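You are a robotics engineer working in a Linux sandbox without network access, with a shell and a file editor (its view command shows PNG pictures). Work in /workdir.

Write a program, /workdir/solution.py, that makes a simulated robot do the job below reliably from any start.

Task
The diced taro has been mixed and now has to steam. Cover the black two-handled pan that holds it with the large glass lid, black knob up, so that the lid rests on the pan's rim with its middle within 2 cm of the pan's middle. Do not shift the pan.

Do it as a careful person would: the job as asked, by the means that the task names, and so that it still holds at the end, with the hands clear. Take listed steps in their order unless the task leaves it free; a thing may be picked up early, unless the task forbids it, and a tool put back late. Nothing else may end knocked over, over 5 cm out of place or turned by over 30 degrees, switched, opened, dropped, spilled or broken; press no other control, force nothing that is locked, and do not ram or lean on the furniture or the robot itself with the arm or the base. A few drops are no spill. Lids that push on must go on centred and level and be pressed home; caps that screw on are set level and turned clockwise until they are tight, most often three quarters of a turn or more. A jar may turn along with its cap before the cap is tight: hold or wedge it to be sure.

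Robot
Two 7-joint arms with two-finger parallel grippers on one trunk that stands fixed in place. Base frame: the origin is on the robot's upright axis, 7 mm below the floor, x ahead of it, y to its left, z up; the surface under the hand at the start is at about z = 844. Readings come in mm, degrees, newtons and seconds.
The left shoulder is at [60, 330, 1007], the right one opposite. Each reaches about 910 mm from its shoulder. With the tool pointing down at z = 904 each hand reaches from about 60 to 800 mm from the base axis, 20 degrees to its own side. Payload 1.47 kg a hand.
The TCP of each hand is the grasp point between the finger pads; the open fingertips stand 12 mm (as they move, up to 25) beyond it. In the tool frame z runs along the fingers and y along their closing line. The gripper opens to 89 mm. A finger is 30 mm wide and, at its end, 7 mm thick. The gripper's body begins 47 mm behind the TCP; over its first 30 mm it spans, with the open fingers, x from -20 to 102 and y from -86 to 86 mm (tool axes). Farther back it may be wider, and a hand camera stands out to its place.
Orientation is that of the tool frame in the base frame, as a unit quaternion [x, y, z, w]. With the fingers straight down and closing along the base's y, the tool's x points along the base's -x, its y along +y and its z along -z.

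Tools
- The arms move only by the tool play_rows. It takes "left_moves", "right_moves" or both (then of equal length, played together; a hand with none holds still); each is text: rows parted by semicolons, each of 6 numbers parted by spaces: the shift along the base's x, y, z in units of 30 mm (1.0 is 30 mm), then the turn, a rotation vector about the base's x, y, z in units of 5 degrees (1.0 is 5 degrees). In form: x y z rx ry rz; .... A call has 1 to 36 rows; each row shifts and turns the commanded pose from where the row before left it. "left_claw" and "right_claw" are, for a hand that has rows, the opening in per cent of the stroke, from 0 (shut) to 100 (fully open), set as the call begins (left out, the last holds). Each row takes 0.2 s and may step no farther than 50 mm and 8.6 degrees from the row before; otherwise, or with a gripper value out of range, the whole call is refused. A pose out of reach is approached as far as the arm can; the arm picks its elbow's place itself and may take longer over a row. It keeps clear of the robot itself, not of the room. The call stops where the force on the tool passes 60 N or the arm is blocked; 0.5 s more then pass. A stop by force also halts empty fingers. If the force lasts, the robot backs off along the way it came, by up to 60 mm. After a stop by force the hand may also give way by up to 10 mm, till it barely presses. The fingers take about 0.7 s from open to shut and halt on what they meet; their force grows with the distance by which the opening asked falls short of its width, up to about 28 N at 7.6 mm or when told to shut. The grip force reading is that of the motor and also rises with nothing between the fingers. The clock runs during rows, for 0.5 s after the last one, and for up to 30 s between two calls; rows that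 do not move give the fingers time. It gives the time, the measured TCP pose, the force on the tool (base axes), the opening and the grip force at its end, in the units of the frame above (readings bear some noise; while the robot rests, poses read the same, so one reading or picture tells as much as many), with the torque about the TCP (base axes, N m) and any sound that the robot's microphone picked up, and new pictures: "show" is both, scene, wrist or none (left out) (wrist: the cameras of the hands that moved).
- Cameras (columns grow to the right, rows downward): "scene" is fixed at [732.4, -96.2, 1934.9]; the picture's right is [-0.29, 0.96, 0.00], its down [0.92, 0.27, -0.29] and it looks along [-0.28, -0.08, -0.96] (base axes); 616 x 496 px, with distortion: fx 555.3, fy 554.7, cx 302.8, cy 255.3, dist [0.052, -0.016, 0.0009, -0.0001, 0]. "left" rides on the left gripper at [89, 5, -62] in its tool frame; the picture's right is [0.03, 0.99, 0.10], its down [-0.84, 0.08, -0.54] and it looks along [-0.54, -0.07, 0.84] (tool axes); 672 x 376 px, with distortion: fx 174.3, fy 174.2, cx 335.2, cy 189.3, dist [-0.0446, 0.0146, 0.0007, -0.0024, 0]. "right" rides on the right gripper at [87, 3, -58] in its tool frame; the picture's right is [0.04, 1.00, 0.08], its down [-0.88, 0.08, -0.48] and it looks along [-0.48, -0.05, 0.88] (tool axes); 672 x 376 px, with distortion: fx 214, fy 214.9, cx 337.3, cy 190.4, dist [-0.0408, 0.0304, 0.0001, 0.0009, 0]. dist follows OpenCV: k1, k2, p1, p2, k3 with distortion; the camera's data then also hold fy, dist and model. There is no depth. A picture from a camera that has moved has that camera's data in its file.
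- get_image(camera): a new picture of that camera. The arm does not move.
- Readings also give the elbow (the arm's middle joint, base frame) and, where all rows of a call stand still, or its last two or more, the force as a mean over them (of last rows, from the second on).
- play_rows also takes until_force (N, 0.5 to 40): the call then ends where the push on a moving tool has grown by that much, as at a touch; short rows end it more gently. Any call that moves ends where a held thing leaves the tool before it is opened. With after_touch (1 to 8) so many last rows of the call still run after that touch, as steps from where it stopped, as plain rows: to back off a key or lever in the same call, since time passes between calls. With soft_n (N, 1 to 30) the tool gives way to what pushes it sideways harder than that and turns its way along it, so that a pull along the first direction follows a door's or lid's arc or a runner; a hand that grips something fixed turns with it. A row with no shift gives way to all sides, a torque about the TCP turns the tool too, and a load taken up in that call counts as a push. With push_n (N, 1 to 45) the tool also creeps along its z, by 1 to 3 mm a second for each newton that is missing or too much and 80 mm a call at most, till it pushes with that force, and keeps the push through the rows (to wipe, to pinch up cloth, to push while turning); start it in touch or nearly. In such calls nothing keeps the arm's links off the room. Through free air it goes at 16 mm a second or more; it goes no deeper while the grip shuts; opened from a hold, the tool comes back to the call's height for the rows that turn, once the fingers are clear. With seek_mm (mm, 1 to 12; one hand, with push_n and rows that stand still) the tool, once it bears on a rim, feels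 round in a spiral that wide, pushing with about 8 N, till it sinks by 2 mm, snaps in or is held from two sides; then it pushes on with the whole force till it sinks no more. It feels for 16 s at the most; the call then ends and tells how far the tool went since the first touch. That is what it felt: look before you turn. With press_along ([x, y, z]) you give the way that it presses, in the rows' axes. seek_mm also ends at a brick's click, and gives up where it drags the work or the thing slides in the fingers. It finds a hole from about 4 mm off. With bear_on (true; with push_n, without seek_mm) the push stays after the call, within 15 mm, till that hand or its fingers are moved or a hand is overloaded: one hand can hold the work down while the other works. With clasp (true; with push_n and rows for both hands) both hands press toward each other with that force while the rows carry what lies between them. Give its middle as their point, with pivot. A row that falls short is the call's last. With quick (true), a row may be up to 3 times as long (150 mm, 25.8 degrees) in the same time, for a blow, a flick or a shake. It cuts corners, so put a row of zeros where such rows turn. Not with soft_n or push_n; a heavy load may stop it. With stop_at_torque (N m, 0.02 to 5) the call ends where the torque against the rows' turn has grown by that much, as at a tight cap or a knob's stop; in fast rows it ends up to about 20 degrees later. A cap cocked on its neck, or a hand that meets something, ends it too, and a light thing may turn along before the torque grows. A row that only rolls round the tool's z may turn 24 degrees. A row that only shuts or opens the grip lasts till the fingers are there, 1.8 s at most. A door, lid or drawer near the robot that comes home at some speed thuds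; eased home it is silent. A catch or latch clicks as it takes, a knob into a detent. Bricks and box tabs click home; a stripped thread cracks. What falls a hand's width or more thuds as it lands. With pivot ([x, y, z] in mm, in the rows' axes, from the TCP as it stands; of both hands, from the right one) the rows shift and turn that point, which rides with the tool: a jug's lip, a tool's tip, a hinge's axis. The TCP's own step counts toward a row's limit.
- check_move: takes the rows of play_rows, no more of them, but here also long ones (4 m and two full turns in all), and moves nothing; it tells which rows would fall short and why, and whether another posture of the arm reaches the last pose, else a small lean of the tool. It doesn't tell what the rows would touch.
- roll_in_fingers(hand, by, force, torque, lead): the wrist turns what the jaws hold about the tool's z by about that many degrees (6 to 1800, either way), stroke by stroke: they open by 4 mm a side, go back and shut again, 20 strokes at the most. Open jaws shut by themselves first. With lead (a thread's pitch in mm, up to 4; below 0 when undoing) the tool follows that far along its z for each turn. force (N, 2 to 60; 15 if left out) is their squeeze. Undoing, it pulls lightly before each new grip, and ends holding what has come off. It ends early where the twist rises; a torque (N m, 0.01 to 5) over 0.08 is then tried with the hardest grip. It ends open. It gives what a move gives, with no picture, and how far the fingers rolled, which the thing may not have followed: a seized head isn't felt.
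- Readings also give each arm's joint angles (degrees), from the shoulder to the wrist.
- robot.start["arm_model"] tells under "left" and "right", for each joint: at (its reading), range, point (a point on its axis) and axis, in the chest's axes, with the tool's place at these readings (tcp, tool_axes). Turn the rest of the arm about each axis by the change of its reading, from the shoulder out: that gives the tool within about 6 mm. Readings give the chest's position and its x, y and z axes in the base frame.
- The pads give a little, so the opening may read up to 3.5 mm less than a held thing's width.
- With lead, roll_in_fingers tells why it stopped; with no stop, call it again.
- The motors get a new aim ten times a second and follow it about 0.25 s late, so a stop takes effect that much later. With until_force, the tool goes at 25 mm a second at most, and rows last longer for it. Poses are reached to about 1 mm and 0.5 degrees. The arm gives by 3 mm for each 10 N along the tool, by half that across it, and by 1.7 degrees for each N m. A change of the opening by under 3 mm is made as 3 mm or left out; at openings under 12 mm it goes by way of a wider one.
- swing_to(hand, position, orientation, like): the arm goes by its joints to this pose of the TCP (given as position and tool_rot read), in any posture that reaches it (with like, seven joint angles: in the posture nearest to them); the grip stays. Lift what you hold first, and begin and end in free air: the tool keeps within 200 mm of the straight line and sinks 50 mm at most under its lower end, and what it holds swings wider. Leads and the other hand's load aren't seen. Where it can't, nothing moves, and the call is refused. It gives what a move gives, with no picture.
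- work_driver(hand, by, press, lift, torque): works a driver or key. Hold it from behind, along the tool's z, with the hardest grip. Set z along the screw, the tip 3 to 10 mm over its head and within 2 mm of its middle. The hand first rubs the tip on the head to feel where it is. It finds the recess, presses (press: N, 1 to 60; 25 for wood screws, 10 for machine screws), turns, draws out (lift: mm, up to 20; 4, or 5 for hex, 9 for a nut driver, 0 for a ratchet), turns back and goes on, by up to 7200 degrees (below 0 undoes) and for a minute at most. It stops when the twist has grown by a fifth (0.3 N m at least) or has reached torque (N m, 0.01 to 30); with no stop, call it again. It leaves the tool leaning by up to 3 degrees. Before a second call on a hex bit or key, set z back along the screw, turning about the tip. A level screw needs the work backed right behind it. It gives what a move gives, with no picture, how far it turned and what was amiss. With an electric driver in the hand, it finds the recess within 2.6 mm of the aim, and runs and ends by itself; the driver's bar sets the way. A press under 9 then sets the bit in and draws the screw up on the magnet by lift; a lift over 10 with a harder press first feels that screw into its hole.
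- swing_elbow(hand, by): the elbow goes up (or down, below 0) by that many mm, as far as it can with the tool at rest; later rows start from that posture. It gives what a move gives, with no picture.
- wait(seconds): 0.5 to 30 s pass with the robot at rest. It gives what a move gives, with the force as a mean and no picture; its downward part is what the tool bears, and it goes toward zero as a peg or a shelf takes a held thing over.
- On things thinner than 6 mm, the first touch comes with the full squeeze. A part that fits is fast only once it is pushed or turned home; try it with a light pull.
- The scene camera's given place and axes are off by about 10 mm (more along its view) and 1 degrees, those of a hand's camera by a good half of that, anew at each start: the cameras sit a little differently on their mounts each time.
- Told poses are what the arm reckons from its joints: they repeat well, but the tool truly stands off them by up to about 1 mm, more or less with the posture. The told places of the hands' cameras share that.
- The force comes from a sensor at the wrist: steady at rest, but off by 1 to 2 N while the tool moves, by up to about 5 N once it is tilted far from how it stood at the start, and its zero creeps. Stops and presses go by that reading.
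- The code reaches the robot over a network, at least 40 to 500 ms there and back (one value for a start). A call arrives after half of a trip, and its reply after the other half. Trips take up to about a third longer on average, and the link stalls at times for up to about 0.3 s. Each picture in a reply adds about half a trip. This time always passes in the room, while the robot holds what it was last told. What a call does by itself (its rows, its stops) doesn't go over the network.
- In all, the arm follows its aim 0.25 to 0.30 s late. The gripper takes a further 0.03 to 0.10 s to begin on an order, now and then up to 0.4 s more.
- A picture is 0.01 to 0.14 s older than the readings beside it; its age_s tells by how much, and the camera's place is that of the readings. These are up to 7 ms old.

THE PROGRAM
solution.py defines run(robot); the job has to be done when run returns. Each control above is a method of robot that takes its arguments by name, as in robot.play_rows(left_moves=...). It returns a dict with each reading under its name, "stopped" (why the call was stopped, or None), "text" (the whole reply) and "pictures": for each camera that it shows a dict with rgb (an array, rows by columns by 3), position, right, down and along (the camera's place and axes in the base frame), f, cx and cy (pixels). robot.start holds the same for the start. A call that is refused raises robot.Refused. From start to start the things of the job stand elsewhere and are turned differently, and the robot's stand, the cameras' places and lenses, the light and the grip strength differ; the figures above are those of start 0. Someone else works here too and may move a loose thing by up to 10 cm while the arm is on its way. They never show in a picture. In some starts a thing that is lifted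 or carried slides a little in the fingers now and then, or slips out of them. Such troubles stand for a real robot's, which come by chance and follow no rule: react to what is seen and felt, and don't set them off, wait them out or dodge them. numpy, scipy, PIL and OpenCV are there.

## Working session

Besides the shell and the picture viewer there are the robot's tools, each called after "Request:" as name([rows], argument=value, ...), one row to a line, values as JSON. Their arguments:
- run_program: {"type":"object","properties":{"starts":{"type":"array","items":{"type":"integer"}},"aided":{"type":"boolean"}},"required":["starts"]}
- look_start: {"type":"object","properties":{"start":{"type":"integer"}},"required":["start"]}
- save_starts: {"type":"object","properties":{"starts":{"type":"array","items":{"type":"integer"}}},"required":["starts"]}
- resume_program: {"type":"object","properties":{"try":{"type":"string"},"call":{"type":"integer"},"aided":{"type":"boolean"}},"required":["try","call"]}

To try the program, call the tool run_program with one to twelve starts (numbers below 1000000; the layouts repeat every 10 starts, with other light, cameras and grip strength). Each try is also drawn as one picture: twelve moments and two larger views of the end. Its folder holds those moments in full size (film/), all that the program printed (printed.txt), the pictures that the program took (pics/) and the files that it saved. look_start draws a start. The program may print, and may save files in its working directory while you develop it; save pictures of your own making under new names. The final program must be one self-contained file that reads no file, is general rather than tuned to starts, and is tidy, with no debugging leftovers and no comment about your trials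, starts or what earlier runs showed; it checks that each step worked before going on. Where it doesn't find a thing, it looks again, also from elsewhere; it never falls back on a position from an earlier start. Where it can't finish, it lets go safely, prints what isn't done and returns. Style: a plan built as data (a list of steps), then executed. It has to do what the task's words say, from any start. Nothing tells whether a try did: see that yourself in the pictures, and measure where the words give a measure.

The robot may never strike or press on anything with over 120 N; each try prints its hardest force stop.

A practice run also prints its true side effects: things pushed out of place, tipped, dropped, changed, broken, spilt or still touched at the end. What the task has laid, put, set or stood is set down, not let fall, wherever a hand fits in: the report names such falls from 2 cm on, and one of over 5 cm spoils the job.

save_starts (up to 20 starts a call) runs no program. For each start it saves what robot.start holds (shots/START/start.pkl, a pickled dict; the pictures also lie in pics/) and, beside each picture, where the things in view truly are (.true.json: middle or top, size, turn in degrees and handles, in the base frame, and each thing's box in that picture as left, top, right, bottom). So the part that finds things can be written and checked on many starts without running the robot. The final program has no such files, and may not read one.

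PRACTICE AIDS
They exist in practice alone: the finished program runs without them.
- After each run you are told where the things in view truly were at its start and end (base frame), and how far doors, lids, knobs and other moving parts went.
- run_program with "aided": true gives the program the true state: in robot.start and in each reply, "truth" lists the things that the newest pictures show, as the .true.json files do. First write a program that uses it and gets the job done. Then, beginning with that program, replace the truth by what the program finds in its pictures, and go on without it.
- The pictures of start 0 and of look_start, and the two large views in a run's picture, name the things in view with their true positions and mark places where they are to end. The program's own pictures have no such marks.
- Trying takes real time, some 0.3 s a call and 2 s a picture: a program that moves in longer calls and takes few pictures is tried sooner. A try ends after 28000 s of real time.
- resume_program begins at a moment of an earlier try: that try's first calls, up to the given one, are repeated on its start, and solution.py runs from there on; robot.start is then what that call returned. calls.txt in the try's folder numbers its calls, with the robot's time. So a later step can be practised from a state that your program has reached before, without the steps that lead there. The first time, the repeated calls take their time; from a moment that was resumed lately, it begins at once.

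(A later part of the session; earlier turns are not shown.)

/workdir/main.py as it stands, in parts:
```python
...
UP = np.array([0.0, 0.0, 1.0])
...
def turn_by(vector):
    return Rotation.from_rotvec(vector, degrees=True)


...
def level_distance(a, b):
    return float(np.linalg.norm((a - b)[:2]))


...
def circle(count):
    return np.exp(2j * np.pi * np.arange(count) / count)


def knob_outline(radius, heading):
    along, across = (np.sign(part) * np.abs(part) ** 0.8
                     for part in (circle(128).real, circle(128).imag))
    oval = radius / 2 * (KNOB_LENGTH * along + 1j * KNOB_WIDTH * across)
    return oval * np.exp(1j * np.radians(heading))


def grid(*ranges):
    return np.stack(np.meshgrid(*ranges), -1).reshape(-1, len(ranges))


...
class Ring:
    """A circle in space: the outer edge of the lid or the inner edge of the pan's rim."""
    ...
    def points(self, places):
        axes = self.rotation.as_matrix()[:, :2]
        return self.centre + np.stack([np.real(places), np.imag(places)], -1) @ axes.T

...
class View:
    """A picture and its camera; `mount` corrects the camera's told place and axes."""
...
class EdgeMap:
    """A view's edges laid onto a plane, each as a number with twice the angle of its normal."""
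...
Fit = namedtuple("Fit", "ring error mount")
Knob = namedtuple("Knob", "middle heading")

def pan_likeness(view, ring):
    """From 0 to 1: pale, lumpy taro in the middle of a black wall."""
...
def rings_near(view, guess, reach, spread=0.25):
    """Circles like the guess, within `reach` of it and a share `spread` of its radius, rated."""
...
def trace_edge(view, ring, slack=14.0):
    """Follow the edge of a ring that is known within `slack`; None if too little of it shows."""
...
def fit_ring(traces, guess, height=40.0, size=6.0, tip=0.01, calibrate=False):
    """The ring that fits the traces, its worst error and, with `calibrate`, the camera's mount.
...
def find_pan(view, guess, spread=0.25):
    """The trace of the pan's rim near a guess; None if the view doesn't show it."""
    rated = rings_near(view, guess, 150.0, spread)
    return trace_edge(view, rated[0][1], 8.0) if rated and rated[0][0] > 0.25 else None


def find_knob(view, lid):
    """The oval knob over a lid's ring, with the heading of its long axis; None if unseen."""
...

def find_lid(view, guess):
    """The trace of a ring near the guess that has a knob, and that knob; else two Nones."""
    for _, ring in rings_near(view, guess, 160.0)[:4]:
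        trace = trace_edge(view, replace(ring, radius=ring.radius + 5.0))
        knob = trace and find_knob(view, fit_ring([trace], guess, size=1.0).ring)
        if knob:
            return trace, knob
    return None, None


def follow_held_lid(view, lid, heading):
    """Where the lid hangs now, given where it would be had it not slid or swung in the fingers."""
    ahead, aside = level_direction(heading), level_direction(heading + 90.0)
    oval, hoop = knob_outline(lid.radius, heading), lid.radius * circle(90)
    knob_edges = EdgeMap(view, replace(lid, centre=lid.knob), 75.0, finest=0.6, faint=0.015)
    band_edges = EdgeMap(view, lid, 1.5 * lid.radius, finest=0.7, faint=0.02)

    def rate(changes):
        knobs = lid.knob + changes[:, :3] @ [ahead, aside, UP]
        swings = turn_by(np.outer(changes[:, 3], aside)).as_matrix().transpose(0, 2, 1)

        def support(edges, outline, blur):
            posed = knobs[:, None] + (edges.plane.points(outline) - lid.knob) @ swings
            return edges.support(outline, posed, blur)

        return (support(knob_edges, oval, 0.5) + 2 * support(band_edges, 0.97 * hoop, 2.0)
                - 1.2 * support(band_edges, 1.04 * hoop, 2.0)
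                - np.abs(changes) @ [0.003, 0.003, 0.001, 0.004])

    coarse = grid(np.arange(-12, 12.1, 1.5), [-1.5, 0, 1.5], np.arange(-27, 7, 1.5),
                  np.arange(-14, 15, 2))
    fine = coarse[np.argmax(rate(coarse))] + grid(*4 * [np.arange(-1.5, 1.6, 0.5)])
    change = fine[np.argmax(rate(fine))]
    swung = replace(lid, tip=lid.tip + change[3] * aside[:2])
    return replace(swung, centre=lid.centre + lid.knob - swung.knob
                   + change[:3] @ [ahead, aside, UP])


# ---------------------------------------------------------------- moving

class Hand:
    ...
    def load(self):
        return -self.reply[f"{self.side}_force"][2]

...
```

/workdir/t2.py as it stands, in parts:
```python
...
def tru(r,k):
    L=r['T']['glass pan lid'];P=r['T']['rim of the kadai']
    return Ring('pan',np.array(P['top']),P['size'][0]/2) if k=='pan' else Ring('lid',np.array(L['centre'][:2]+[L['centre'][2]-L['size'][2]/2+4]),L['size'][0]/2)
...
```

```bash
cd /workdir && cat runs/004_start3/printed.txt | cut -c1-220; cat runs/004_start3/calls.txt | cut -c1-110 | head -120; ls runs/004_start3; cat t2.py | head -30
```

```text
find the p t0 lid[306.4 -9.3 816.6 126.0 0.0] hNone pan[681.5 -74.0 919.2 120.0 0.0] tcp[347, -183, 1158] op89 F-0.0 
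move the i t0 lid[306.4 -9.3 816.6 126.0 0.0] hNone pan[681.5 -74.0 919.2 120.0 0.0] tcp[347, -183, 1158] op89 F-0.0 ([306.0, -9.0, 850.0], -6.0, 0)
measure th t25 lid[306.4 -9.3 816.6 126.0 0.0] hNone pan[708.8 -62.6 918.1 120.3 0.0] tcp[654, -87, 1045] op89 F0.7 ([306.0, -9.0, 850.0], -6.0, 0)
measure th t32 lid[304.7 -9.8 818.9 126.7 0.0] h171 pan[708.8 -62.6 918.1 120.3 0.0] tcp[275, -53, 969] op89 F0.8 ([306.0, -9.0, 850.0], -6.0, 0)
aim at the t39 lid[304.0 -8.9 818.5 126.7 0.0] h-6 pan[708.8 -62.6 918.1 120.3 0.0] tcp[304, -8, 932] op64 F0.4 ([306.0, -9.0, 850.0], -6.0, 0)
straddle t t47 lid[304.0 -8.9 818.5 126.7 0.0] h-6 pan[708.8 -62.6 918.1 120.3 0.0] tcp[303, -9, 879] op64 F0.4 ([305.0, -9.0, 850.0], -6.0, 0)
grip the k t49 lid[305.0 -8.6 819.5 126.7 0.0] h-6 pan[708.8 -62.6 918.1 120.3 0.0] tcp[304, -8, 879] op39 F0.2 ([306.0, -9.0, 850.0], -6.0, 0)
take the l t52 lid[305.1 -8.7 835.9 126.7 0.5] h-6 pan[708.8 -62.6 918.1 120.3 0.0] tcp[304, -8, 896] op39 F6.2 ([306.0, -9.0, 867.0], -6.0, 0)
lift the l t55 lid[304.8 -8.9 963.0 126.7 0.6] h-6 pan[708.8 -62.6 918.1 120.3 0.0] tcp[303, -8, 1033] op39 F6.1 ([305.0, -9.0, 994.0], -6.0, 1)
Setback in 'lift the lid': the lid has slid in the fingers.
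measure th t75 lid[304.7 -8.9 819.3 126.7 0.0] h174 pan[708.8 -62.6 918.1 120.3 0.0] tcp[275, -52, 967] op89 F0.9 ([306.0, -8.0, 850.0], -6.0, 0)
aim at the t81 lid[304.2 -8.1 819.0 126.7 0.0] h-4 pan[708.8 -62.6 918.1 120.3 0.0] tcp[303, -8, 932] op64 F0.3 ([306.0, -8.0, 850.0], -6.0, 0)
straddle t t89 lid[304.2 -8.1 819.0 126.7 0.0] h-4 pan[708.8 -62.6 918.1 120.3 0.0] tcp[303, -8, 879] op64 F0.6 ([306.0, -8.0, 850.0], -6.0, 0)
grip the k t92 lid[305.2 -8.7 820.0 126.7 0.0] h-4 pan[708.8 -62.6 918.1 120.3 0.0] tcp[302, -8, 879] op39 F0.4 ([305.0, -8.0, 850.0], -6.0, 0)
take the l t95 lid[305.7 -8.8 836.0 126.7 0.4] h-4 pan[708.8 -62.6 918.1 120.3 0.0] tcp[303, -9, 895] op39 F6.1 ([306.0, -9.0, 866.0], -6.0, 0)
lift the l t97 lid[305.7 -8.8 836.0 126.7 0.4] h-4 pan[708.8 -62.6 918.1 120.3 0.0] tcp[303, -10, 993] op24 F0.8 ([306.0, -8.0, 850.0], -6.0, 0)
Setback in 'lift the lid': the arm stopped in row 5 (right hand): the held thing left the tool; the commanded pose is now the measured one.
measure th t109 lid[304.6 -8.6 819.4 126.6 0.0] h174 pan[708.8 -62.6 918.1 120.3 0.0] tcp[275, -51, 969] op89 F1.0 ([306.0, -8.0, 850.0], -6.0, 0)
aim at the t115 lid[304.0 -7.9 818.9 126.6 0.0] h-6 pan[708.8 -62.6 918.1 120.3 0.0] tcp[303, -8, 933] op64 F0.1 ([306.0, -8.0, 850.0], -6.0, 0)
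straddle t t124 lid[304.0 -7.9 818.9 126.6 0.0] h-6 pan[708.8 -62.6 918.1 120.3 0.0] tcp[302, -8, 879] op64 F0.5 ([306.0, -8.0, 850.0], -6.0, 0)
grip the k t126 lid[305.5 -8.5 819.9 126.6 0.0] h-6 pan[708.8 -62.6 918.1 120.3 0.0] tcp[302, -8, 880] op39 F0.6 ([306.0, -8.0, 850.0], -6.0, 0)
take the l t129 lid[305.6 -8.4 835.9 126.6 0.0] h-6 pan[708.8 -62.6 918.1 120.3 0.0] tcp[303, -8, 896] op39 F6.2 ([306.0, -8.0, 866.0], -6.0, 0)
lift the l t132 lid[305.6 -8.1 973.2 126.6 0.6] h-6 pan[708.8 -62.6 918.1 120.3 0.0] tcp[302, -8, 1032] op39 F6.1 ([306.0, -8.0, 1003.0], -6.0, 0)
carry the  t136 lid[305.6 -8.1 973.2 126.6 0.6] h-6 pan[708.8 -62.6 918.1 120.3 0.0] tcp[576, -45, 1034] op0 F0.4 ([427.0, -37.0, 871.0], -5.0, 10)
Setback in 'carry the lid over the pan': the arm stopped in row 10 (right hand): the held thing left the tool; the commanded pose is now the measured one.
measure th t156 lid[714.5 -63.3 914.5 126.7 0.0] h168 pan[708.8 -62.6 918.1 120.3 0.0] tcp[557, -75, 1153] op89 F-0.5 ([422.0, -37.0, 867.0], -5.0, 9)
Setback in 'measure the lid': the lid isn't where it was expected.
find the p t174 lid[422.9 -39.3 827.3 126.0 0.0] h168 pan[705.6 -66.4 921.0 120.0 0.0] tcp[330, -560, 1158] op89 F0.6 ([422.0, -37.0, 867.0], -5.0, 9)
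move the i t174 lid[422.9 -39.3 827.3 126.0 0.0] h168 pan[705.6 -66.4 921.0 120.0 0.0] tcp[330, -560, 1158] op89 F0.6 ([422.0, -37.0, 867.0], -5.0, 9)
measure th t204 lid[422.9 -39.3 827.3 126.0 0.0] h168 pan[711.2 -62.2 917.8 120.5 0.0] tcp[656, -87, 1046] op89 F0.9 ([422.0, -37.0, 867.0], -5.0, 9)
measure th t210 lid[425.7 -37.6 837.1 126.2 8.1] h177 pan[711.2 -62.2 917.8 120.5 0.0] tcp[398, -73, 990] op89 F0.8 ([422.0, -37.0, 867.0], -5.0, 9)
aim at the t216 lid[426.7 -37.1 836.5 126.2 8.1] h-3 pan[711.2 -62.2 917.8 120.5 0.0] tcp[410, -39, 949] op64 F0.5 ([422.0, -37.0, 867.0], -5.0, 9)
straddle t t224 lid[426.7 -37.1 836.5 126.2 8.1] h-3 pan[711.2 -62.2 917.8 120.5 0.0] tcp[417, -40, 896] op64 F0.3 ([422.0, -37.0, 867.0], -5.0, 9)
grip the k t226 lid[426.1 -38.2 836.0 126.2 8.1] h-3 pan[711.2 -62.2 917.8 120.5 0.0] tcp[416, -39, 895] op39 F0.8 ([422.0, -39.0, 866.0], -5.0, 8)
take the l t229 lid[426.2 -37.8 852.1 126.2 7.9] h-3 pan[711.2 -62.2 917.8 120.5 0.0] tcp[417, -39, 912] op39 F6.2 ([422.0, -39.0, 883.0], -5.0, 8)
lift the l t232 lid[417.6 -40.0 971.1 126.2 1.5] h-3 pan[711.2 -62.2 917.8 120.5 0.0] tcp[417, -39, 1032] op39 F5.9 ([418.0, -40.0, 997.0], -4.0, 2)
carry the  t236 lid[712.0 -65.7 971.9 126.2 3.0] h-3 pan[711.5 -62.0 917.9 120.5 0.0] tcp[711, -61, 1034] op39 F6.2 ([713.0, -63.0, 992.0], 20.0, 6)
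lower the  t240 lid[710.9 -59.5 920.4 126.2 0.5] h-3 pan[711.5 -62.0 917.9 120.5 0.0] tcp[710, -58, 1006] op39 F4.5 ([712.0, -60.0, 963.0], 20.0, 5)
let go     t245 lid[710.9 -59.5 920.4 126.2 0.5] h-3 pan[711.5 -62.0 917.9 120.5 0.0] tcp[710, -59, 1075] op72 F1.1 ([713.0, -61.0, 952.0], 21.0, 0)
check the  t251 lid[711.8 -62.0 919.9 126.6 0.0] h21 pan[711.5 -62.0 917.9 120.5 0.0] tcp[665, -84, 1070] op89 F0.7 ([713.0, -61.0, 952.0], 21.0, 0)
take the h t257 lid[711.8 -62.0 919.9 126.6 0.0] h21 pan[711.5 -62.0 917.9 120.5 0.0] tcp[330, -561, 1158] op89 F0.3 ([713.0, -61.0, 952.0], 21.0, 0)
Done: the lid rests on the rim, 0 mm from the pan's middle.
1 8.5 s play_rows
2 13.8 s play_rows
3 20.8 s play_rows
4 25.1 s play_rows
5 29.3 s play_rows
6 32.2 s play_rows
7 36.7 s play_rows
8 38.6 s play_rows
9 43.5 s play_rows
10 45.1 s play_rows
11 46.6 s play_rows
12 49.1 s play_rows
13 51.9 s play_rows
14 55.2 s play_rows
15 57.2 s play_rows
16 59.9 s play_rows
17 63.5 s play_rows
18 65.7 s play_rows
19 68.0 s play_rows
20 71.7 s play_rows
21 74.7 s play_rows
22 79.0 s play_rows
23 81.0 s play_rows
24 86.0 s play_rows
25 87.7 s play_rows
26 89.4 s play_rows
27 91.8 s play_rows
28 94.6 s play_rows
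29 97.0 s play_rows
30 99.6 s play_rows
31 102.0 s play_rows
32 105.7 s play_rows
33 108.9 s play_rows
34 113.2 s play_rows
35 115.3 s play_rows
36 120.2 s play_rows
37 121.9 s play_rows
38 123.5 s play_rows
39 126.0 s play_rows
40 128.8 s play_rows
41 132.5 s play_rows
42 136.1 s play_rows
43 138.6 s play_rows
44 140.9 s play_rows
45 143.4 s play_rows
46 147.3 s play_rows
47 151.2 s play_rows
48 155.5 s play_rows
49 161.8 s play_rows
50 163.5 s play_rows
51 164.0 s get_image
52 169.0 s play_rows
53 173.9 s play_rows
54 178.7 s play_rows
55 183.6 s play_rows
56 187.4 s play_rows
57 192.4 s play_rows
58 199.3 s play_rows
59 203.6 s play_rows
60 207.0 s play_rows
61 209.8 s play_rows
62 213.4 s play_rows
63 215.5 s play_rows
64 220.4 s play_rows
65 222.0 s play_rows
66 223.5 s play_rows
67 225.9 s play_rows
68 228.7 s play_rows
69 232.1 s play_rows
70 236.5 s play_rows
71 240.0 s play_rows
72 242.8 s play_rows
73 245.2 s play_rows
74 247.7 s play_rows
75 250.8 s play_rows
76 257.1 s play_rows
calls.txt
film
film.png
log.pkl
pics
printed.txt
solution.py
import glob,pickle,sys,time,numpy as np
from vis import *
np.set_printoptions(precision=1,suppress=True,linewidth=200)
def tru(r,k):
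    L=r['T']['glass pan lid'];P=r['T']['rim of the kadai']
    return Ring('pan',np.array(P['top']),P['size'][0]/2) if k=='pan' else Ring('lid',np.array(L['centre'][:2]+[L['centre'][2]-L['size'][2]/2+4]),L['size'][0]/2)
def d(a,b): return np.r_[a.centre-b.centre,a.radius-b.radius]
ks=[]
for f in sorted(glob.glob('runs/003*/log.pkl')):
    log=pickle.load(open(f,'rb'));D=dict(log[::-1]);E=dict(log)
    m=np.zeros(6);V=lambda r:View(r['pictures']['right'],m)
    g=tru(D['p1'],'pan');g0=Ring('pan',g.centre+[20,20,15],120)
    tr=[find_ring(V(D[t]),g0,130) for t in['p1','p2','p3']]
    pan,e,mm=fit_ring([t for t in tr if t],g0,calibrate=True);m[:]=mm
    print(f[9:-8],'pan',d(pan,g),'%.1f'%e,[t and round(t.cover,2) for t in tr],mm,end=' ')
    g=tru(D['l1'],'lid');g0=Ring('lid',g.centre+[20,20,15],126)
    tr=[find_ring(V(D[t]),g0,130) for t in['l1','l2']]
    lid,e,_=fit_ring([t for t in tr if t],g0);lt,_,_=fit_ring([t for t in tr if t],g0,tip=5)
    print('lid',d(lid,g),'%.1f'%e,[t and round(t.cover,2) for t in tr],lt.tip)
    o=[]
    for t in['l3','grip','lift2','over','down','e1']:
        g=tru(E[t],'lid');g0=replace(lid,centre=g.centre+[3,3,3]);T=find_ring(V(E[t]),g0,30,.1)
        if T:
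            l,e,_=fit_ring([T],g0,size=.01);o.append(f'{t}{d(l,g)[:3]}{T.cover:.2f}')
            if t=='l3':
                h,c,cl=find_knob(T.view,l);yaw=E[t]['T']['glass pan lid']['yaw'];o.append(f'knob {(h-yaw+90)%180-90} {(c-g.centre)[:2]} {cl:.2f}')
                x,y=np.meshgrid(*2*[np.arange(-150,150)/3]);a=np.radians(yaw)
                im=np.exp(T.view.sample(l.points(x*np.cos(a)-y*np.sin(a),x*np.sin(a)+y*np.cos(a),KNOB_RISE*l.radius),True)[0])[...,::-1].copy()*1.6-20
                for b in np.linspace(0,6.28,40): im[int(150+3*l.radius*KNOB_HALF[1]*np.sign(np.sin(b))*abs(np.sin(b))**KNOB_POWER),int(150+3*l.radius*KNOB_HALF[0]*np.sign(np.cos(b))*abs(np.cos(b))**KNOB_POWER)]=(0,255,0)
                ks.append(im)
```

```bash
cd /workdir && sed -n 333,362p main.py; cat mos.py; cat t6.py; diff main.py maindbg.py | head -30; ls runs/004_start16/pics runs/004_start3/pics | head -80; cat runs/004_start16/printed.txt | cut -c1-200
```

```text
        return None
    groups = [[other for other in sightings if level_distance(other[0], place) < 80]
              for place, _, _ in sightings]
    places, _, weights = zip(*max(groups, key=lambda group: sum(seen[1] for seen in group)))
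    centre = np.average(places, axis=0, weights=weights)
    centre[2] = np.clip(centre[2], HEIGHT[kind] - 70.0, HEIGHT[kind] + 70.0)
    return replace(guess, centre=centre)


def find_pan(view, guess, spread=0.25):
    """The trace of the pan's rim near a guess; None if the view doesn't show it."""
    rated = rings_near(view, guess, 150.0, spread)
    return trace_edge(view, rated[0][1], 8.0) if rated and rated[0][0] > 0.25 else None


def find_knob(view, lid):
    """The oval knob over a lid's ring, with the heading of its long axis; None if unseen."""
    edges = EdgeMap(view, replace(lid, centre=lid.knob), 66.0, finest=0.8, faint=0.015)
    shapes = grid(lid.radius * np.array([0.94, 1.0, 1.06]), np.arange(0.0, 180.0, 3.0))
    outlines = [knob_outline(*shape) for shape in shapes]
    for votes, index, middle in edges.matches(outlines, reach=26.0)[:2]:
        inside = np.outer(np.linspace(0.4, 0.8, 8), outlines[index])
        top, seen = view.sample(replace(lid, centre=middle).points(inside))
        fine, broad = (ndimage.gaussian_filter(top, (1.5, blur), mode=("nearest", "wrap"))
                       for blur in (1.5, 6.0))
        if votes > 0.3 and seen.mean() > 0.7 and np.median(np.abs(fine - broad)) < 0.022:
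            return Knob(middle, float(shapes[index, 1]))
    return None


import sys,cv2,numpy as np
out,n=sys.argv[1],int(sys.argv[2]);ims=[cv2.imread(f) for f in sys.argv[3:]]
H=max(i.shape[0] for i in ims);W=max(i.shape[1] for i in ims)
ims=[cv2.copyMakeBorder(i,0,H-i.shape[0],0,W-i.shape[1],0) for i in ims]
while len(ims)%n: ims.append(ims[0]*0)
cv2.imwrite(out,np.vstack([np.hstack(ims[i:i+n]) for i in range(0,len(ims),n)]))
import json,pickle,sys,time,numpy as np
from main import *
for s in map(int,sys.argv[1:]):
    st=pickle.load(open(f'shots/{s}/start.pkl','rb'));th={}
    for c in ['scene','left','right']:
        for t in json.load(open(f'shots/{s}/pics/000_{c}.true.json'))['things']: th[t['name']]=t
    L=th['glass pan lid'];tr={'lid':np.array(L['centre'][:2]+[L['foot_top_z'][0]+4]),'pan':np.array(th['rim of the kadai']['top'])}
    vs=[View(p) for p in st['pictures'].values()];t0=time.time()
    print(s,[(lambda r:r and np.round(r.centre-tr[k]).astype(int).tolist())(spot(vs,k)) for k in tr],end=' | ')
357a358
>         LL.append((round(votes,2),round(float(np.median(np.abs(fine - broad))),3)))
809a811,812
> 
> LL=[]
runs/004_start16/pics:
000_left.json
000_left.png
000_right.json
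000_right.png
000_scene.json
000_scene.png
003_right.json
003_right.png
005_right.json
005_right.png
007_right.json
007_right.png
008_right.json
008_right.png
010_right.json
010_right.png
011_right.json
011_right.png
017_right.json
017_right.png
018_right.json
018_right.png
019_right.json
019_right.png
021_right.json
021_right.png
022_right.json
022_right.png
024_right.json
024_right.png
028_right.json
028_right.png
030_right.json
030_right.png
031_right.json
031_right.png
033_right.json
033_right.png

runs/004_start3/pics:
000_left.json
000_left.png
000_right.json
000_right.png
000_scene.json
000_scene.png
003_right.json
003_right.png
005_right.json
005_right.png
007_right.json
007_right.png
008_right.json
008_right.png
010_right.json
010_right.png
011_right.json
011_right.png
017_right.json
017_right.png
018_right.json
018_right.png
020_right.json
020_right.png
021_right.json
021_right.png
029_right.json
029_right.png
031_right.json
031_right.png
032_right.json
032_right.png
038_right.json
038_right.png
039_right.json
039_right.png
041_right.json
041_right.png
042_right.json
find the p t0 lid[369.7 94.9 858.8 126.0 0.0] hNone pan[785.6 -161.9 1000.9 120.0 0.0] tcp[355, -166, 1192] op89 F-0.0 
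move the i t0 lid[369.7 94.9 858.8 126.0 0.0] hNone pan[785.6 -161.9 1000.9 120.0 0.0] tcp[355, -166, 1192] op89 F-0.0 ([372.0, 92.0, 883.0], -22.0, 0)
measure th t24 lid[369.7 94.9 858.8 126.0 0.0] hNone pan[771.7 -160.6 961.1 121.5 0.0] tcp[694, -183, 1091] op89 F0.2 ([372.0, 92.0, 883.0], -22.0, 0)
measure th t30 lid[371.7 92.1 857.7 130.2 0.0] h153 pan[771.7 -160.6 961.1 121.5 0.0] tcp[334, 32, 1010] op89 F0.1 ([372.0, 92.0, 883.0], -22.0, 0)
aim at the t38 lid[372.1 92.5 857.2 130.2 0.0] h154 pan[771.7 -160.6 961.1 121.5 0.0] tcp[373, 92, 973] op64 F-0.6 ([372.0, 92.0, 883.0], -22.0, 0)
straddle t t46 lid[372.1 92.5 857.2 130.2 0.0] h154 pan[771.7 -160.6 961.1 121.5 0.0] tcp[373, 92, 912] op64 F-0.4 ([372.0, 92.0, 883.0], -22.0, 0)
grip the k t48 lid[371.1 94.1 858.2 130.2 1.0] h154 pan[771.7 -160.6 961.1 121.5 0.0] tcp[373, 92, 912] op40 F-0.4 ([372.0, 93.0, 883.0], -22.0, 0)
take the l t50 lid[370.8 93.8 874.3 130.2 1.0] h154 pan[771.7 -160.6 961.1 121.5 0.0] tcp[373, 92, 928] op40 F5.4 ([372.0, 92.0, 899.0], -22.0, 0)
lift the l t53 lid[371.3 93.8 1016.2 130.2 1.0] h154 pan[771.7 -160.6 961.1 121.5 0.0] tcp[373, 92, 1070] op40 F5.1 ([372.0, 92.0, 1041.0], -22.0, 0)
carry the  t60 lid[769.3 -160.4 1015.1 130.2 0.7] h154 pan[773.0 -159.6 961.2 121.5 0.0] tcp[768, -159, 1070] op40 F5.7 ([770.0, -159.0, 1041.0], -163.0, 1)
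lower the  t66 lid[773.8 -159.5 960.2 130.2 0.4] h154 pan[773.0 -159.6 961.2 121.5 0.0] tcp[772, -159, 1016] op40 F3.4 ([774.0, -159.0, 987.0], -163.0, 0)
let go     t71 lid[773.8 -159.5 960.2 130.2 0.4] h154 pan[773.0 -159.6 961.2 121.5 0.0] tcp[772, -158, 1086] op71 F0.3 ([774.0, -159.0, 987.0], -163.0, 0)
check the  t86 lid[772.8 -159.1 963.2 120.2 0.0] h15 pan[773.0 -159.6 961.2 121.5 0.0] tcp[709, -173, 1078] op89 F0.2 ([774.0, -159.0, 987.0], -163.0, 0)
take the h t92 lid[772.8 -159.1 963.2 120.2 0.0] h15 pan[773.0 -159.6 961.2 121.5 0.0] tcp[330, -560, 1191] op89 F-0.1 ([774.0, -159.0, 987.0], -163.0, 0)
Done: the lid rests on the rim, 1 mm from the pan's middle.
```

```bash
cd /workdir && cd runs/004_start16/pics && python3 ../../../mos.py /workdir/pics/m16.png 2 007_right.png 011_right.png 021_right.png 024_right.png 028_right.png 030_right.png 031_right.png 033_right.png
```

```text
(no output)
```

View /workdir/pics/m16.png

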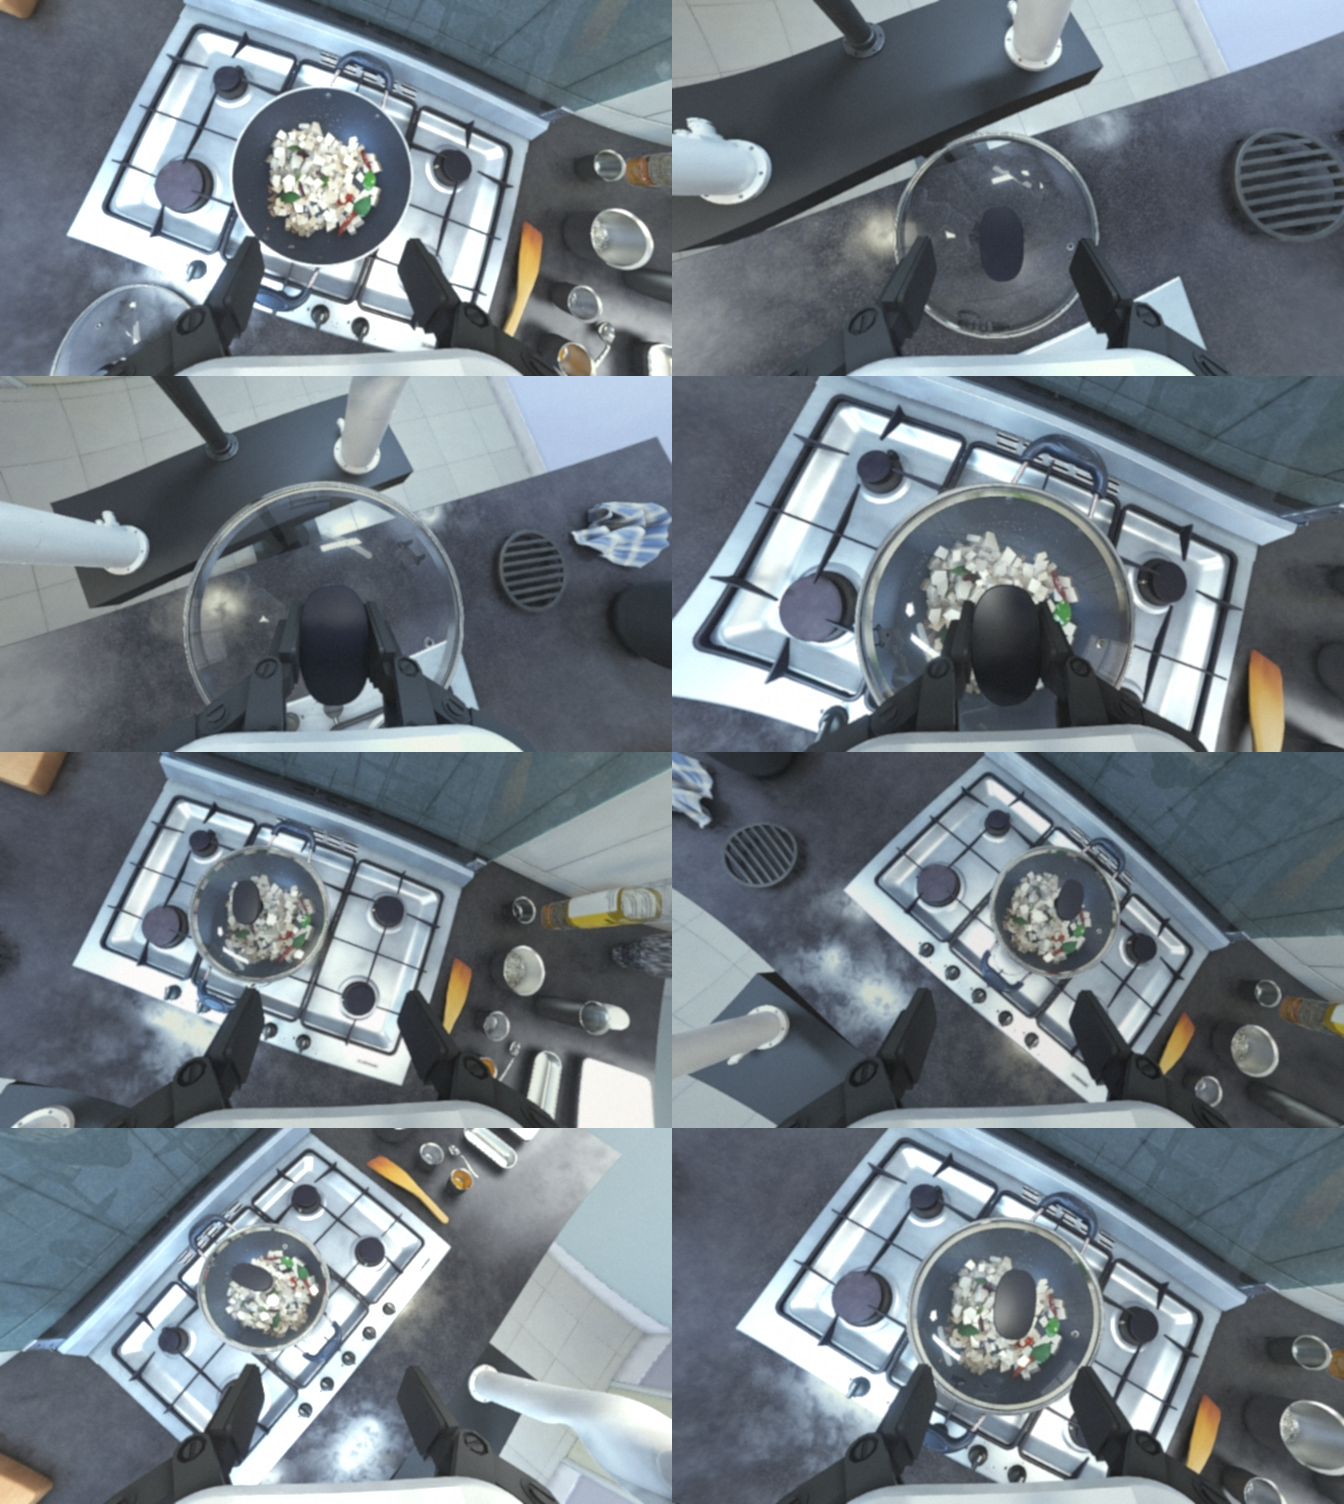

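```bash
cd /workdir && cp main.py main_v1.py && python3 - <<'E'
s=open('main.py').read()
def rep(a,b):
    global s
    assert s.count(a)==1,(s.count(a),a)
    s=s.replace(a,b)
rep('''Knob = namedtuple("Knob", "middle heading")''','''Knob = namedtuple("Knob", "votes middle heading")''')
rep('''return Knob(middle, float(shapes[index, 1]))''','''return Knob(votes, middle, float(shapes[index, 1]))''')
a=s.index('def find_lid(');b=s.index('# ---------------------------------------------------------------- moving')
s=s[:a]+'''def find_lid(view, guess):
    """The trace of the ring near a guess with the clearest knob, and that knob; else two Nones."""
    found = []
    for _, ring in rings_near(view, guess, 160.0)[:4]:
        trace = trace_edge(view, replace(ring, radius=ring.radius + 5.0))
        knob = trace and find_knob(view, fit_ring([trace], guess, size=1.0).ring)
        if knob:
            found.append((trace, knob))
            if knob.votes > 0.55:
                break
    return max(found, key=lambda pair: pair[1].votes, default=(None, None))


def follow_held_lid(view, lid, heading):
    """Where the lid hangs now, given where it would be had it not slid or swung in the fingers."""
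    axes = turn_by(heading * UP).as_matrix().T
    oval, hoop = knob_outline(lid.radius, heading), lid.radius * circle(90)
    knob_edges = EdgeMap(view, replace(lid, centre=lid.knob), 75.0, finest=0.6, faint=0.015)
    band_edges = EdgeMap(view, lid, 1.5 * lid.radius, finest=0.7, faint=0.02)

    def rate(changes):
        knobs = lid.knob + changes[:, :3] @ axes
        swings = turn_by(changes[:, 3:] @ axes[:2]).as_matrix().transpose(0, 2, 1)

        def support(edges, outline, blur):
            posed = knobs[:, None] + (edges.plane.points(outline) - lid.knob) @ swings
            return edges.support(outline, posed, blur)

        return (support(knob_edges, oval, 0.5) + 2 * support(band_edges, 0.97 * hoop, 2.0)
                - 1.2 * support(band_edges, 1.04 * hoop, 2.0)
                - np.abs(changes) @ [0.003, 0.003, 0.001, 0.012, 0.004])

    # A change is the knob's shift ahead, aside and up, then the lid's roll and pitch about it.
    change = np.array([0.0, 0.0, -10.5, 0.0, 0.0])
    for steps, counts in (((1.5, 1.5, 1.5, 0.0, 2.0), (8, 1, 11, 0, 7)),
                          ((1.5, 1.5, 1.5, 1.5, 2.0), (2, 1, 7, 8, 3)),
                          ((0.5, 0.5, 0.5, 0.5, 0.5), (2, 2, 3, 2, 3))):
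        changes = change + grid(*(np.arange(-count, count + 1) for count in counts)) * steps
        change = changes[np.argmax(rate(changes))]
    swung = replace(lid, tip=lid.tip + change[3:] @ axes[:2, :2])
    return replace(swung, centre=lid.centre + lid.knob - swung.knob + change[:3] @ axes)


'''+s[b:]
open('main.py','w').write(s)
E
cat > t8.py <<'E'
# held-lid tracking against truth on the logs of real runs
import glob,pickle,sys,time,numpy as np
import main, main_v1
np.set_printoptions(precision=1,suppress=True,linewidth=200)
for f in sys.argv[1:]:
    log=pickle.load(open(f,'rb'));last=None;bias=None;print(f)
    for n,k,r in log:
        if n!='STEP': last=r;continue
        if k[:4] not in('grip','take','lift','carr','lowe') or k.startswith('take the h') or not last.get('pictures') or last['right_opening']<30: continue
        tr=last['truth'];T={t['name']:t for t in (tr['things'] if isinstance(tr,dict) else tr)};L=T['glass pan lid']
        R=main.Rotation.from_quat(last['right_tool_rot']);P=np.array(last['right_position']);y=R.apply([0,1,0]);h=np.degrees(np.arctan2(y[0],-y[1]))
        if k[:4]=='grip':
            l=main.Ring(**r['lid']);hold=R.inv().apply([l.centre-P,l.normal])
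        o,nn=R.apply(hold);out=[]
        for m in main_v1,main:
            g=m.Ring('lid',P+o,l.radius,np.degrees(np.arcsin(np.cross(main.UP,nn)[:2])));t0=time.time()
            e=m.follow_held_lid(m.View(last['pictures']['right'],r['mount']),g,h)
            out+=[e.centre+28*e.normal-L['centre'],'%.1f'%e.tilt,'%.1fs |'%(time.time()-t0)]
        print(' ',k[:5],L['tilt'],*out)
E
python3 t8.py runs/004*/log.pkl; python3 t5.py
```

```text
runs/004_start1/log.pkl
  grip  0 [1.4 1.4 9.9] 1.0 0.4s | [1.4 1.4 9.9] 1.0 0.8s |
  take  0 [ 0.9  1.8 10.3] 1.1 0.3s | [ 0.9  1.8 10.3] 1.1 0.7s |
  lift  0 [ 0.8  1.6 10.9] 1.5 0.3s | [ 0.8  1.6 10.9] 1.5 0.7s |
  carry 0 [1.5 0.  9.6] 1.4 0.3s | [ 1.5 -0.2  9.6] 1.4 0.7s |
  lower 0 [ 1.6 -0.1  9.1] 1.3 0.3s | [ 1.6 -0.1  9.1] 1.3 0.7s |
runs/004_start16/log.pkl
  grip  0 [-0.4  0.9  3.2] 1.0 0.3s | [-0.4  0.9  3.2] 1.0 0.7s |
  take  0 [-0.7  1.6  3.3] 1.0 0.3s | [-0.7  1.6  3.3] 1.0 0.7s |
  lift  0 [-0.2  1.6  3.2] 1.0 0.3s | [-0.2  1.6  3.2] 1.0 0.8s |
  carry 1 [-0.6 -1.1  2.1] 0.7 0.3s | [-0.6 -1.1  2.1] 0.7 0.7s |
  lower 0 [-0.3 -0.5  0.7] 0.8 0.3s | [-0.3 -0.5  0.7] 0.8 0.7s |
runs/004_start3/log.pkl
  grip  0 [-0.7  0.4 -2.5] 0.5 0.3s | [-0.7  0.4 -2.5] 0.5 0.7s |
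  take  0 [-0.7  0.3 -3.1] 0.5 0.3s | [-0.7  0.3 -3.1] 0.5 0.6s |
  lift  1 [-0.5  0.  -3.1] 0.6 0.3s | [-0.5 -0.5 -3.1] 0.9 0.7s |
  grip  0 [ 0.2 -0.7 -2.5] 0.0 0.3s | [ 0.2 -0.7 -2.5] 0.0 0.7s |
  take  0 [-0.5  0.2 -2. ] 0.4 0.4s | [-0.5  0.2 -2. ] 0.4 0.7s |
  grip  0 [-0.3 -0.6 -2.1] 0.5 0.3s | [-0.3 -0.6 -2.1] 0.5 0.7s |
  take  0 [-0.4 -0.4 -2.1] 0.0 0.3s | [-0.4 -0.4 -2.1] 0.0 0.7s |
  lift  0 [-0.5 -0.3 -2.3] 0.5 0.3s | [-0.5 -0.3 -2.3] 0.5 0.7s |
  grip  8 [-0.   0.3 -2.3] 7.6 0.3s | [ 0.2  0.3 -2.3] 8.0 0.7s |
  take  8 [ 0.4  0.5 -3.2] 7.9 0.3s | [ 0.4  0.5 -3.2] 7.7 0.7s |
  lift  2 [ 0.3 -0.8  1.1] 1.5 0.3s | [-0.6  0.1 -2.3] 2.5 0.7s |
  carry 6 [-5.8  0.8 -5.8] 9.5 0.3s | [-0.9  0.4 -1.5] 6.1 0.7s |
  lower 5 [ -1.   -0.1 -14.1] 0.5 0.3s | [-0.3 -0.5 -3. ] 5.2 0.7s |
runs/004_start9/log.pkl
  grip  0 [ 1.1 -0.9 11.5] 0.5 0.3s | [ 1.1 -0.9 11.5] 0.5 0.7s |
  take  0 [ 0.7 -1.  11.2] 0.5 0.3s | [ 0.7 -1.  11.2] 0.5 0.7s |
  lift  0 [ 0.3 -0.3 11.4] 0.6 0.3s | [ 0.3 -0.3 11.4] 0.6 0.7s |
  carry 0 [ 1.2 -0.7 10.5] 0.4 0.3s | [ 1.2 -0.7 10.5] 0.4 0.7s |
  lower 0 [ 0.5 -0.6 10.6] 0.2 0.3s | [ 0.5 -0.6 10.6] 0.2 0.7s |
start0 pan [-0.5 -0.2 10.0 -3.2] (None, 0.4) lid [0.4 1.0 8.4 -1.1] [0.5 0.5 0.3] MISS [False, True] [0.55, 0.41, 0.62, 0.32, 0.41, 0.74, 0.7]
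    [0.2 -0.7 -0.1] 0.0 grip[0.1 -0.5 0.0 0.0] lift[0.1 -0.5 1.0 0.5] lift2[-0.5 -0.1 1.0 0.0] over[0.3 -2.0 -0.0 0.0] down[0.4 -2.5 0.5 0.5] 0.7s
start1 pan [1.2 0.4 9.3 -2.8] (Knob(votes=0.33381664752960205, middle=array([ 647.1, -219.1,  907.8]), heading=66.0), 0.37) lid [0.7 0.3 9.4 -0.7] [0.6 0.6 0.7] MISS [False, True] [0.61, 0.7, 0, 0, 0.82, 0.78]
    [-0.1 -0.4 0.7] -2.0 grip[-0.2 1.6 1.0 0.5] lift[-0.2 1.6 1.0 1.0] lift2[-0.2 2.1 0.0 0.5] over[1.8 -1.1 0.0 0.7] down[1.7 -0.6 0.0 0.5] 0.7s
start12 pan [-0.2 0.5 16.4 -4.2] (None, 0.37) lid [-1.2 0.5 14.4 -0.3] [0.6 0.8 1.2] lid [-0.6 0.5 13.2 0.2] [1.0 1.0 1.4] [0.66, 0.85, 0.6, 0.78, 0.84]
    [1.2 -1.2 -0.4] -1.0 grip[2.1 -0.7 -0.5 0.0] lift[1.0 0.1 -0.5 0.5] lift2[1.2 -1.4 -0.5 0.7] over[0.6 -0.3 -1.5 0.0] down[0.9 -1.3 -0.5 0.5] 0.7s
start16 pan [-0.3 -0.7 4.9 -4.5] (None, 0.34) lid [-0.1 0.1 3.8 -0.7] [0.6 0.6 0.9] lid [-0.7 -0.1 2.3 -1.1] [0.9 1.0 0.6] [0.59, 0.59, 0.86, 0.83, 0.67]
    [-1.6 0.1 -0.6] -2.0 grip[-0.6 -1.4 0.0 0.7] lift[0.1 -1.1 0.0 0.7] lift2[-0.6 -0.3 0.0 1.1] over[0.7 -0.9 0.0 1.5] down[0.2 -1.0 -1.5 1.5] 0.7s
start18 pan [-0.8 -0.9 17.5 -3.7] (None, 0.34) lid [-0.8 -0.4 14.7 -0.7] [0.4 0.5 0.5] MISS [False, True] [0.65, 0.68, 0.86, 0.75]
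    [0.1 -0.5 0.3] 0.0 grip[0.7 0.3 1.0 0.5] lift[1.3 0.6 1.5 0.5] lift2[1.0 1.2 1.5 0.5] over[0.7 -0.8 0.0 0.0] down[0.5 0.1 0.5 0.5] 0.7s
start2 pan [-0.2 -1.0 14.2 -3.9] (Knob(votes=0.37732625007629395, middle=array([ 753.9, -178.6, 1055.2]), heading=0.0), 0.38) lid [-0.5 -0.9 12.0 -0.0] [0.6 0.6 0.9] lid [-1.0 -0.6 11.7 0.4] [1.0 1.0 0.7] [0.43, 0.53, 0.83, 0.72, 0.62]
    [0.5 -0.1 -0.1] 2.0 grip[1.0 0.1 0.5 0.0] lift[0.4 0.6 1.0 0.5] lift2[1.5 0.2 0.5 1.1] over[0.0 0.0 -0.5 0.5] down[-0.8 -0.8 0.0 0.5] 0.7s
start3 pan [-1.1 -0.3 -1.2 -3.8] (Knob(votes=0.43480274081230164, middle=array([ 756. ,  -58.9, 1016.9]), heading=93.0), 0.43) lid [-1.5 -0.5 -2.0 -0.9] [0.7 0.6 0.6] lid [-1.5 -1.6 -1.0 -2.5] [0.9 1.2 1.7] [0.59, 0.58, 0.48, 0.75, 0.62]
    [-0.5 0.7 -0.6] 0.0 grip[1.5 0.3 0.0 0.5] lift[1.6 0.8 0.0 0.0] lift2[-0.4 0.5 -1.0 1.0] over[1.3 -0.5 -2.0 1.1] down[0.9 0.4 -3.0 0.0] 0.8s
start4 pan [-3.0 0.5 10.5 -4.0] (None, 0.39) lid [-2.1 -0.5 8.6 -0.6] [0.4 0.5 0.6] MISS [False, True] [0.65, 0.58, 0.2, 0, 0, 0.68, 0.6]
    [0.7 -1.1 -0.9] 2.0 grip[1.0 -1.5 -0.0 0.0] lift[0.5 -1.0 0.5 0.0] lift2[1.5 -0.5 -0.0 0.0] over[0.6 -0.4 -0.5 0.0] down[0.4 0.6 -1.5 0.5] 0.8s
start5 pan [-1.8 -0.3 3.7 -3.8] (Knob(votes=0.4221000075340271, middle=array([ 784.5, -121.5,  998.5]), heading=102.0), 0.42) lid [-1.3 -1.0 1.5 -0.9] [0.6 0.6 0.2] lid [-2.4 -0.6 1.1 -1.4] [0.7 0.8 1.6] [0.64, 0.44, 0.52, 0, 0.78, 0.59]
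    [-0.2 -0.4 -0.4] 1.0 grip[-0.1 -1.1 0.0 0.5] lift[0.0 0.0 0.0 0.5] lift2[0.7 0.2 0.0 0.7] over[0.3 0.6 -0.5 0.5] down[-0.6 0.3 -1.0 0.5] 0.7s
start7 pan [0.2 -1.0 3.6 -3.5] (Knob(votes=0.3877629339694977, middle=array([ 760.3, -121.9, 1034.9]), heading=27.0), 0.39) lid [0.8 0.9 0.9 -1.0] [0.6 0.5 0.6] MISS [False, True] [0.57, 0.55, 0.32, 0.78, 0.73]
    [-1.2 0.4 -0.3] -1.0 grip[0.3 -0.7 0.0 0.0] lift[-1.1 -0.1 -0.5 0.5] lift2[-0.8 -0.7 0.5 1.0] over[-0.4 -1.8 0.5 0.5] down[0.5 -1.4 0.5 0.0] 0.7s
start8 pan [0.1 -0.4 6.3 -3.7] (None, 0.36) lid [-0.8 0.4 2.2 -0.3] [0.4 0.4 0.2] MISS [False, True] [0.72, 0.58, 0.77, 0.73]
    [-0.2 -0.6 0.3] 3.0 grip[1.4 -0.5 1.5 0.5] lift[1.0 -1.5 1.5 0.5] lift2[0.5 -0.2 2.5 0.5] over[0.4 -1.4 2.0 0.7] down[0.7 -0.8 1.0 1.0] 0.8s
start9 pan [-1.6 -0.7 12.3 -4.1] (None, 0.36) lid [-0.9 -0.5 11.5 -1.3] [0.8 0.8 0.2] [0.56, 0.6, 0.72]
    [-0.6 1.0 -0.7] 1.0 grip[1.5 -0.2 0.5 0.5] lift[0.5 -0.1 0.0 0.5] lift2[3.1 0.6 3.0 0.0] over[15.3 5.8 -15.8 12.1] down[-7.7 -5.6 9.5 1.4] 0.7s
```

```bash
cd /workdir && cat > t9.py <<'E'
# is the pan found at the moment of touch, and with a wrong belief about its place?
import glob,pickle,sys,numpy as np
from main import *
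np.set_printoptions(precision=1,suppress=True,linewidth=200)
exec('def tru'+open('t2.py').read().split('def tru')[1].split('ks=[]')[0])
def t(name,v,pan):
    rated=rings_near(v,pan,150,.05);tr=find_pan(v,pan,.05)
    print(name,[(round(a,2),round(level_distance(b.centre,pan.centre))) for a,b in rated[:3]],'%.2f'%pan_likeness(v,pan),tr and (fit_ring([tr],pan,height=.2).ring.centre-pan.centre)[:2],end=' ')
for f in sorted(glob.glob('runs/003*/log.pkl')):
    E=dict(pickle.load(open(f,'rb')));print('\n',f[9:-8],E['over']['T']['glass pan lid']['tilt'],end=' ')
    for k in 'over','down','e1': t(k,View(E[k]['pictures']['right']),replace(tru(E[k],'pan'),radius=tru(E[k],'pan').radius-3.8))
for f in sorted(glob.glob('runs/004*/log.pkl')):
    print('\n',f[9:-8],end=' ')
    for n,k,r in pickle.load(open(f,'rb')):
        if n!='STEP': last=r;continue
        if k[:4] in('carr','lowe','chec'): t(k[:4],View(last['pictures']['right'],r['mount']),Ring(**r['pan']))
E
python3 t9.py
```

```text
 start0 0 over [(0.66, 6), (0.35, 30), (0.33, 38)] 0.62 [ 5.7 -2.3] down [(0.4, 14), (0.22, 86), (0.03, 111)] 0.17 [ 6.1 -2.3] e1 [(0.86, 10), (0.11, 97), (0.05, 85)] 1.00 [10.6 -2. ] 
 start1 0 over [(0.49, 11), (0.29, 44), (0.21, 53)] 0.57 [4.  7.7] down [(0.37, 10), (0.02, 76), (0.0, 54)] 0.25 [5.4 7.2] e1 [(0.8, 11), (0.13, 98), (0.08, 92)] 1.00 [7.1 7.7] 
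 start12 1 over [(0.48, 3), (0.31, 35), (0.31, 38)] 1.00 [-3.2  0.3] down [(0.43, 4), (0.33, 15), (0.26, 26)] 1.00 [-0.7  1.4] e1 [(0.87, 4), (0.12, 89), (0.09, 90)] 1.00 [2.5 3.9] 
 start16 0 over [(0.65, 3), (0.42, 30), (0.2, 22)] 0.80 [ 1.9 -3.1] down [(0.29, 10), (0.16, 96), (0.16, 39)] 1.00 [ 0.6 -4.2] e1 [(0.82, 6), (0.1, 38), (0.1, 33)] 1.00 [ 3.3 -3.1] 
 start18 1 over [(0.39, 15), (0.23, 45), (0.18, 64)] 0.45 [6.3 3. ] down [(0.29, 7), (0.25, 27), (0.24, 17)] 0.44 [6.5 5.3] e1 [(0.73, 13), (0.14, 24), (0.08, 70)] 1.00 [11.6  6. ] 
 start2 0 over [(0.5, 14), (0.39, 23), (0.3, 29)] 0.90 [-4.7 14.5] down [(0.43, 13), (0.37, 20), (0.34, 13)] 1.00 [-1.6 13.1] e1 [(0.94, 14), (0.06, 120), (0.0, 52)] 1.00 [ 0.4 14.7] 
 start3 1 over [(0.66, 3), (0.33, 28), (0.14, 50)] 1.00 [ 1.5 -0.9] down [(0.38, 2), (0.13, 72), (0.09, 62)] 0.67 [ 0.5 -1. ] e1 [(0.74, 6), (0.2, 95), (0.05, 95)] 1.00 [ 0.9 -0.8] 
 start4 0 over [(0.58, 0), (0.35, 26), (0.25, 44)] 1.00 [-0.6 -0.4] down [(0.34, 6), (0.18, 80), (0.12, 44)] 0.87 [-1.5 -1.8] e1 [(0.87, 2), (0.08, 96), (0.08, 36)] 1.00 [ 3.2 -0.7] 
 start5 0 over [(0.63, 8), (0.21, 47), (0.18, 140)] 0.92 [-8.7  2.2] down [(0.35, 11), (0.23, 142), (0.2, 140)] 0.79 [-8.6  2.3] e1 [(0.79, 7), (0.06, 103), (0.06, 80)] 0.94 [-6.7  3.3] 
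 start7 0 over [(0.67, 6), (0.36, 26), (0.22, 18)] 1.00 [0.1 5.8] down [(0.53, 8), (0.24, 83), (0.15, 69)] 0.96 [-1.6  7. ] e1 [(0.91, 8), (0.16, 92), (0.13, 40)] 1.00 [0.9 8. ] 
 start8 1 over [(0.65, 8), (0.28, 21), (0.27, 28)] 1.00 [-2.4 -8.2] down [(0.35, 14), (0.0, 43)] 1.00 [-3.9 -8.2] e1 [(0.7, 6), (0.25, 24), (0.07, 82)] 1.00 [-0.2 -6.5] 
 start9 0 over [(0.51, 4), (0.08, 82), (0.04, 114)] 1.00 [ 0.6 -1.6] down [(0.31, 8), (0.3, 10), (0.22, 33)] 1.00 [-1.1 -1.6] e1 [(0.66, 4), (0.28, 34), (0.21, 35)] 1.00 [ 3.4 -0.8] 
 start1 carr [(0.73, 0), (0.37, 28), (0.34, 32)] 1.00 [-0.3 -0. ] lowe [(0.52, 2), (0.16, 92), (0.02, 75)] 0.91 [-2.7 -0.1] chec [(0.85, 0), (0.09, 117), (0.02, 64)] 1.00 [-0.5  0.3] 
 start16 carr [(0.5, 0), (0.34, 27), (0.21, 38)] 0.63 [-0.1 -0. ] lowe [(0.4, 0), (0.06, 79), (0.04, 149)] 0.93 [-0.1  0.5] chec [(0.81, 2), (0.15, 40), (0.11, 97)] 1.00 [-1.2  0.6] 
 start3 carr [(0.77, 2), (0.07, 85), (0.03, 140)] 1.00 [1.6 0.3] carr [(0.73, 0), (0.03, 93), (0.03, 84)] 1.00 [-0.1 -0. ] lowe [(0.45, 0), (0.13, 86), (0.12, 98)] 0.76 [-0.1 -1.9] chec [(0.84, 0), (0.07, 111), (0.05, 89)] 1.00 [0.5 0.8] 
 start9 carr [(0.58, 0), (0.28, 18), (0.15, 34)] 0.82 [-0.4 -0.1] lowe [(0.26, 91), (0.19, 64), (0.18, 3)] 0.44 [ 11.1 -88.3] chec [(0.91, 0), (0.04, 42), (0.02, 84)] 1.00 [-0.4 -0.4] 
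```

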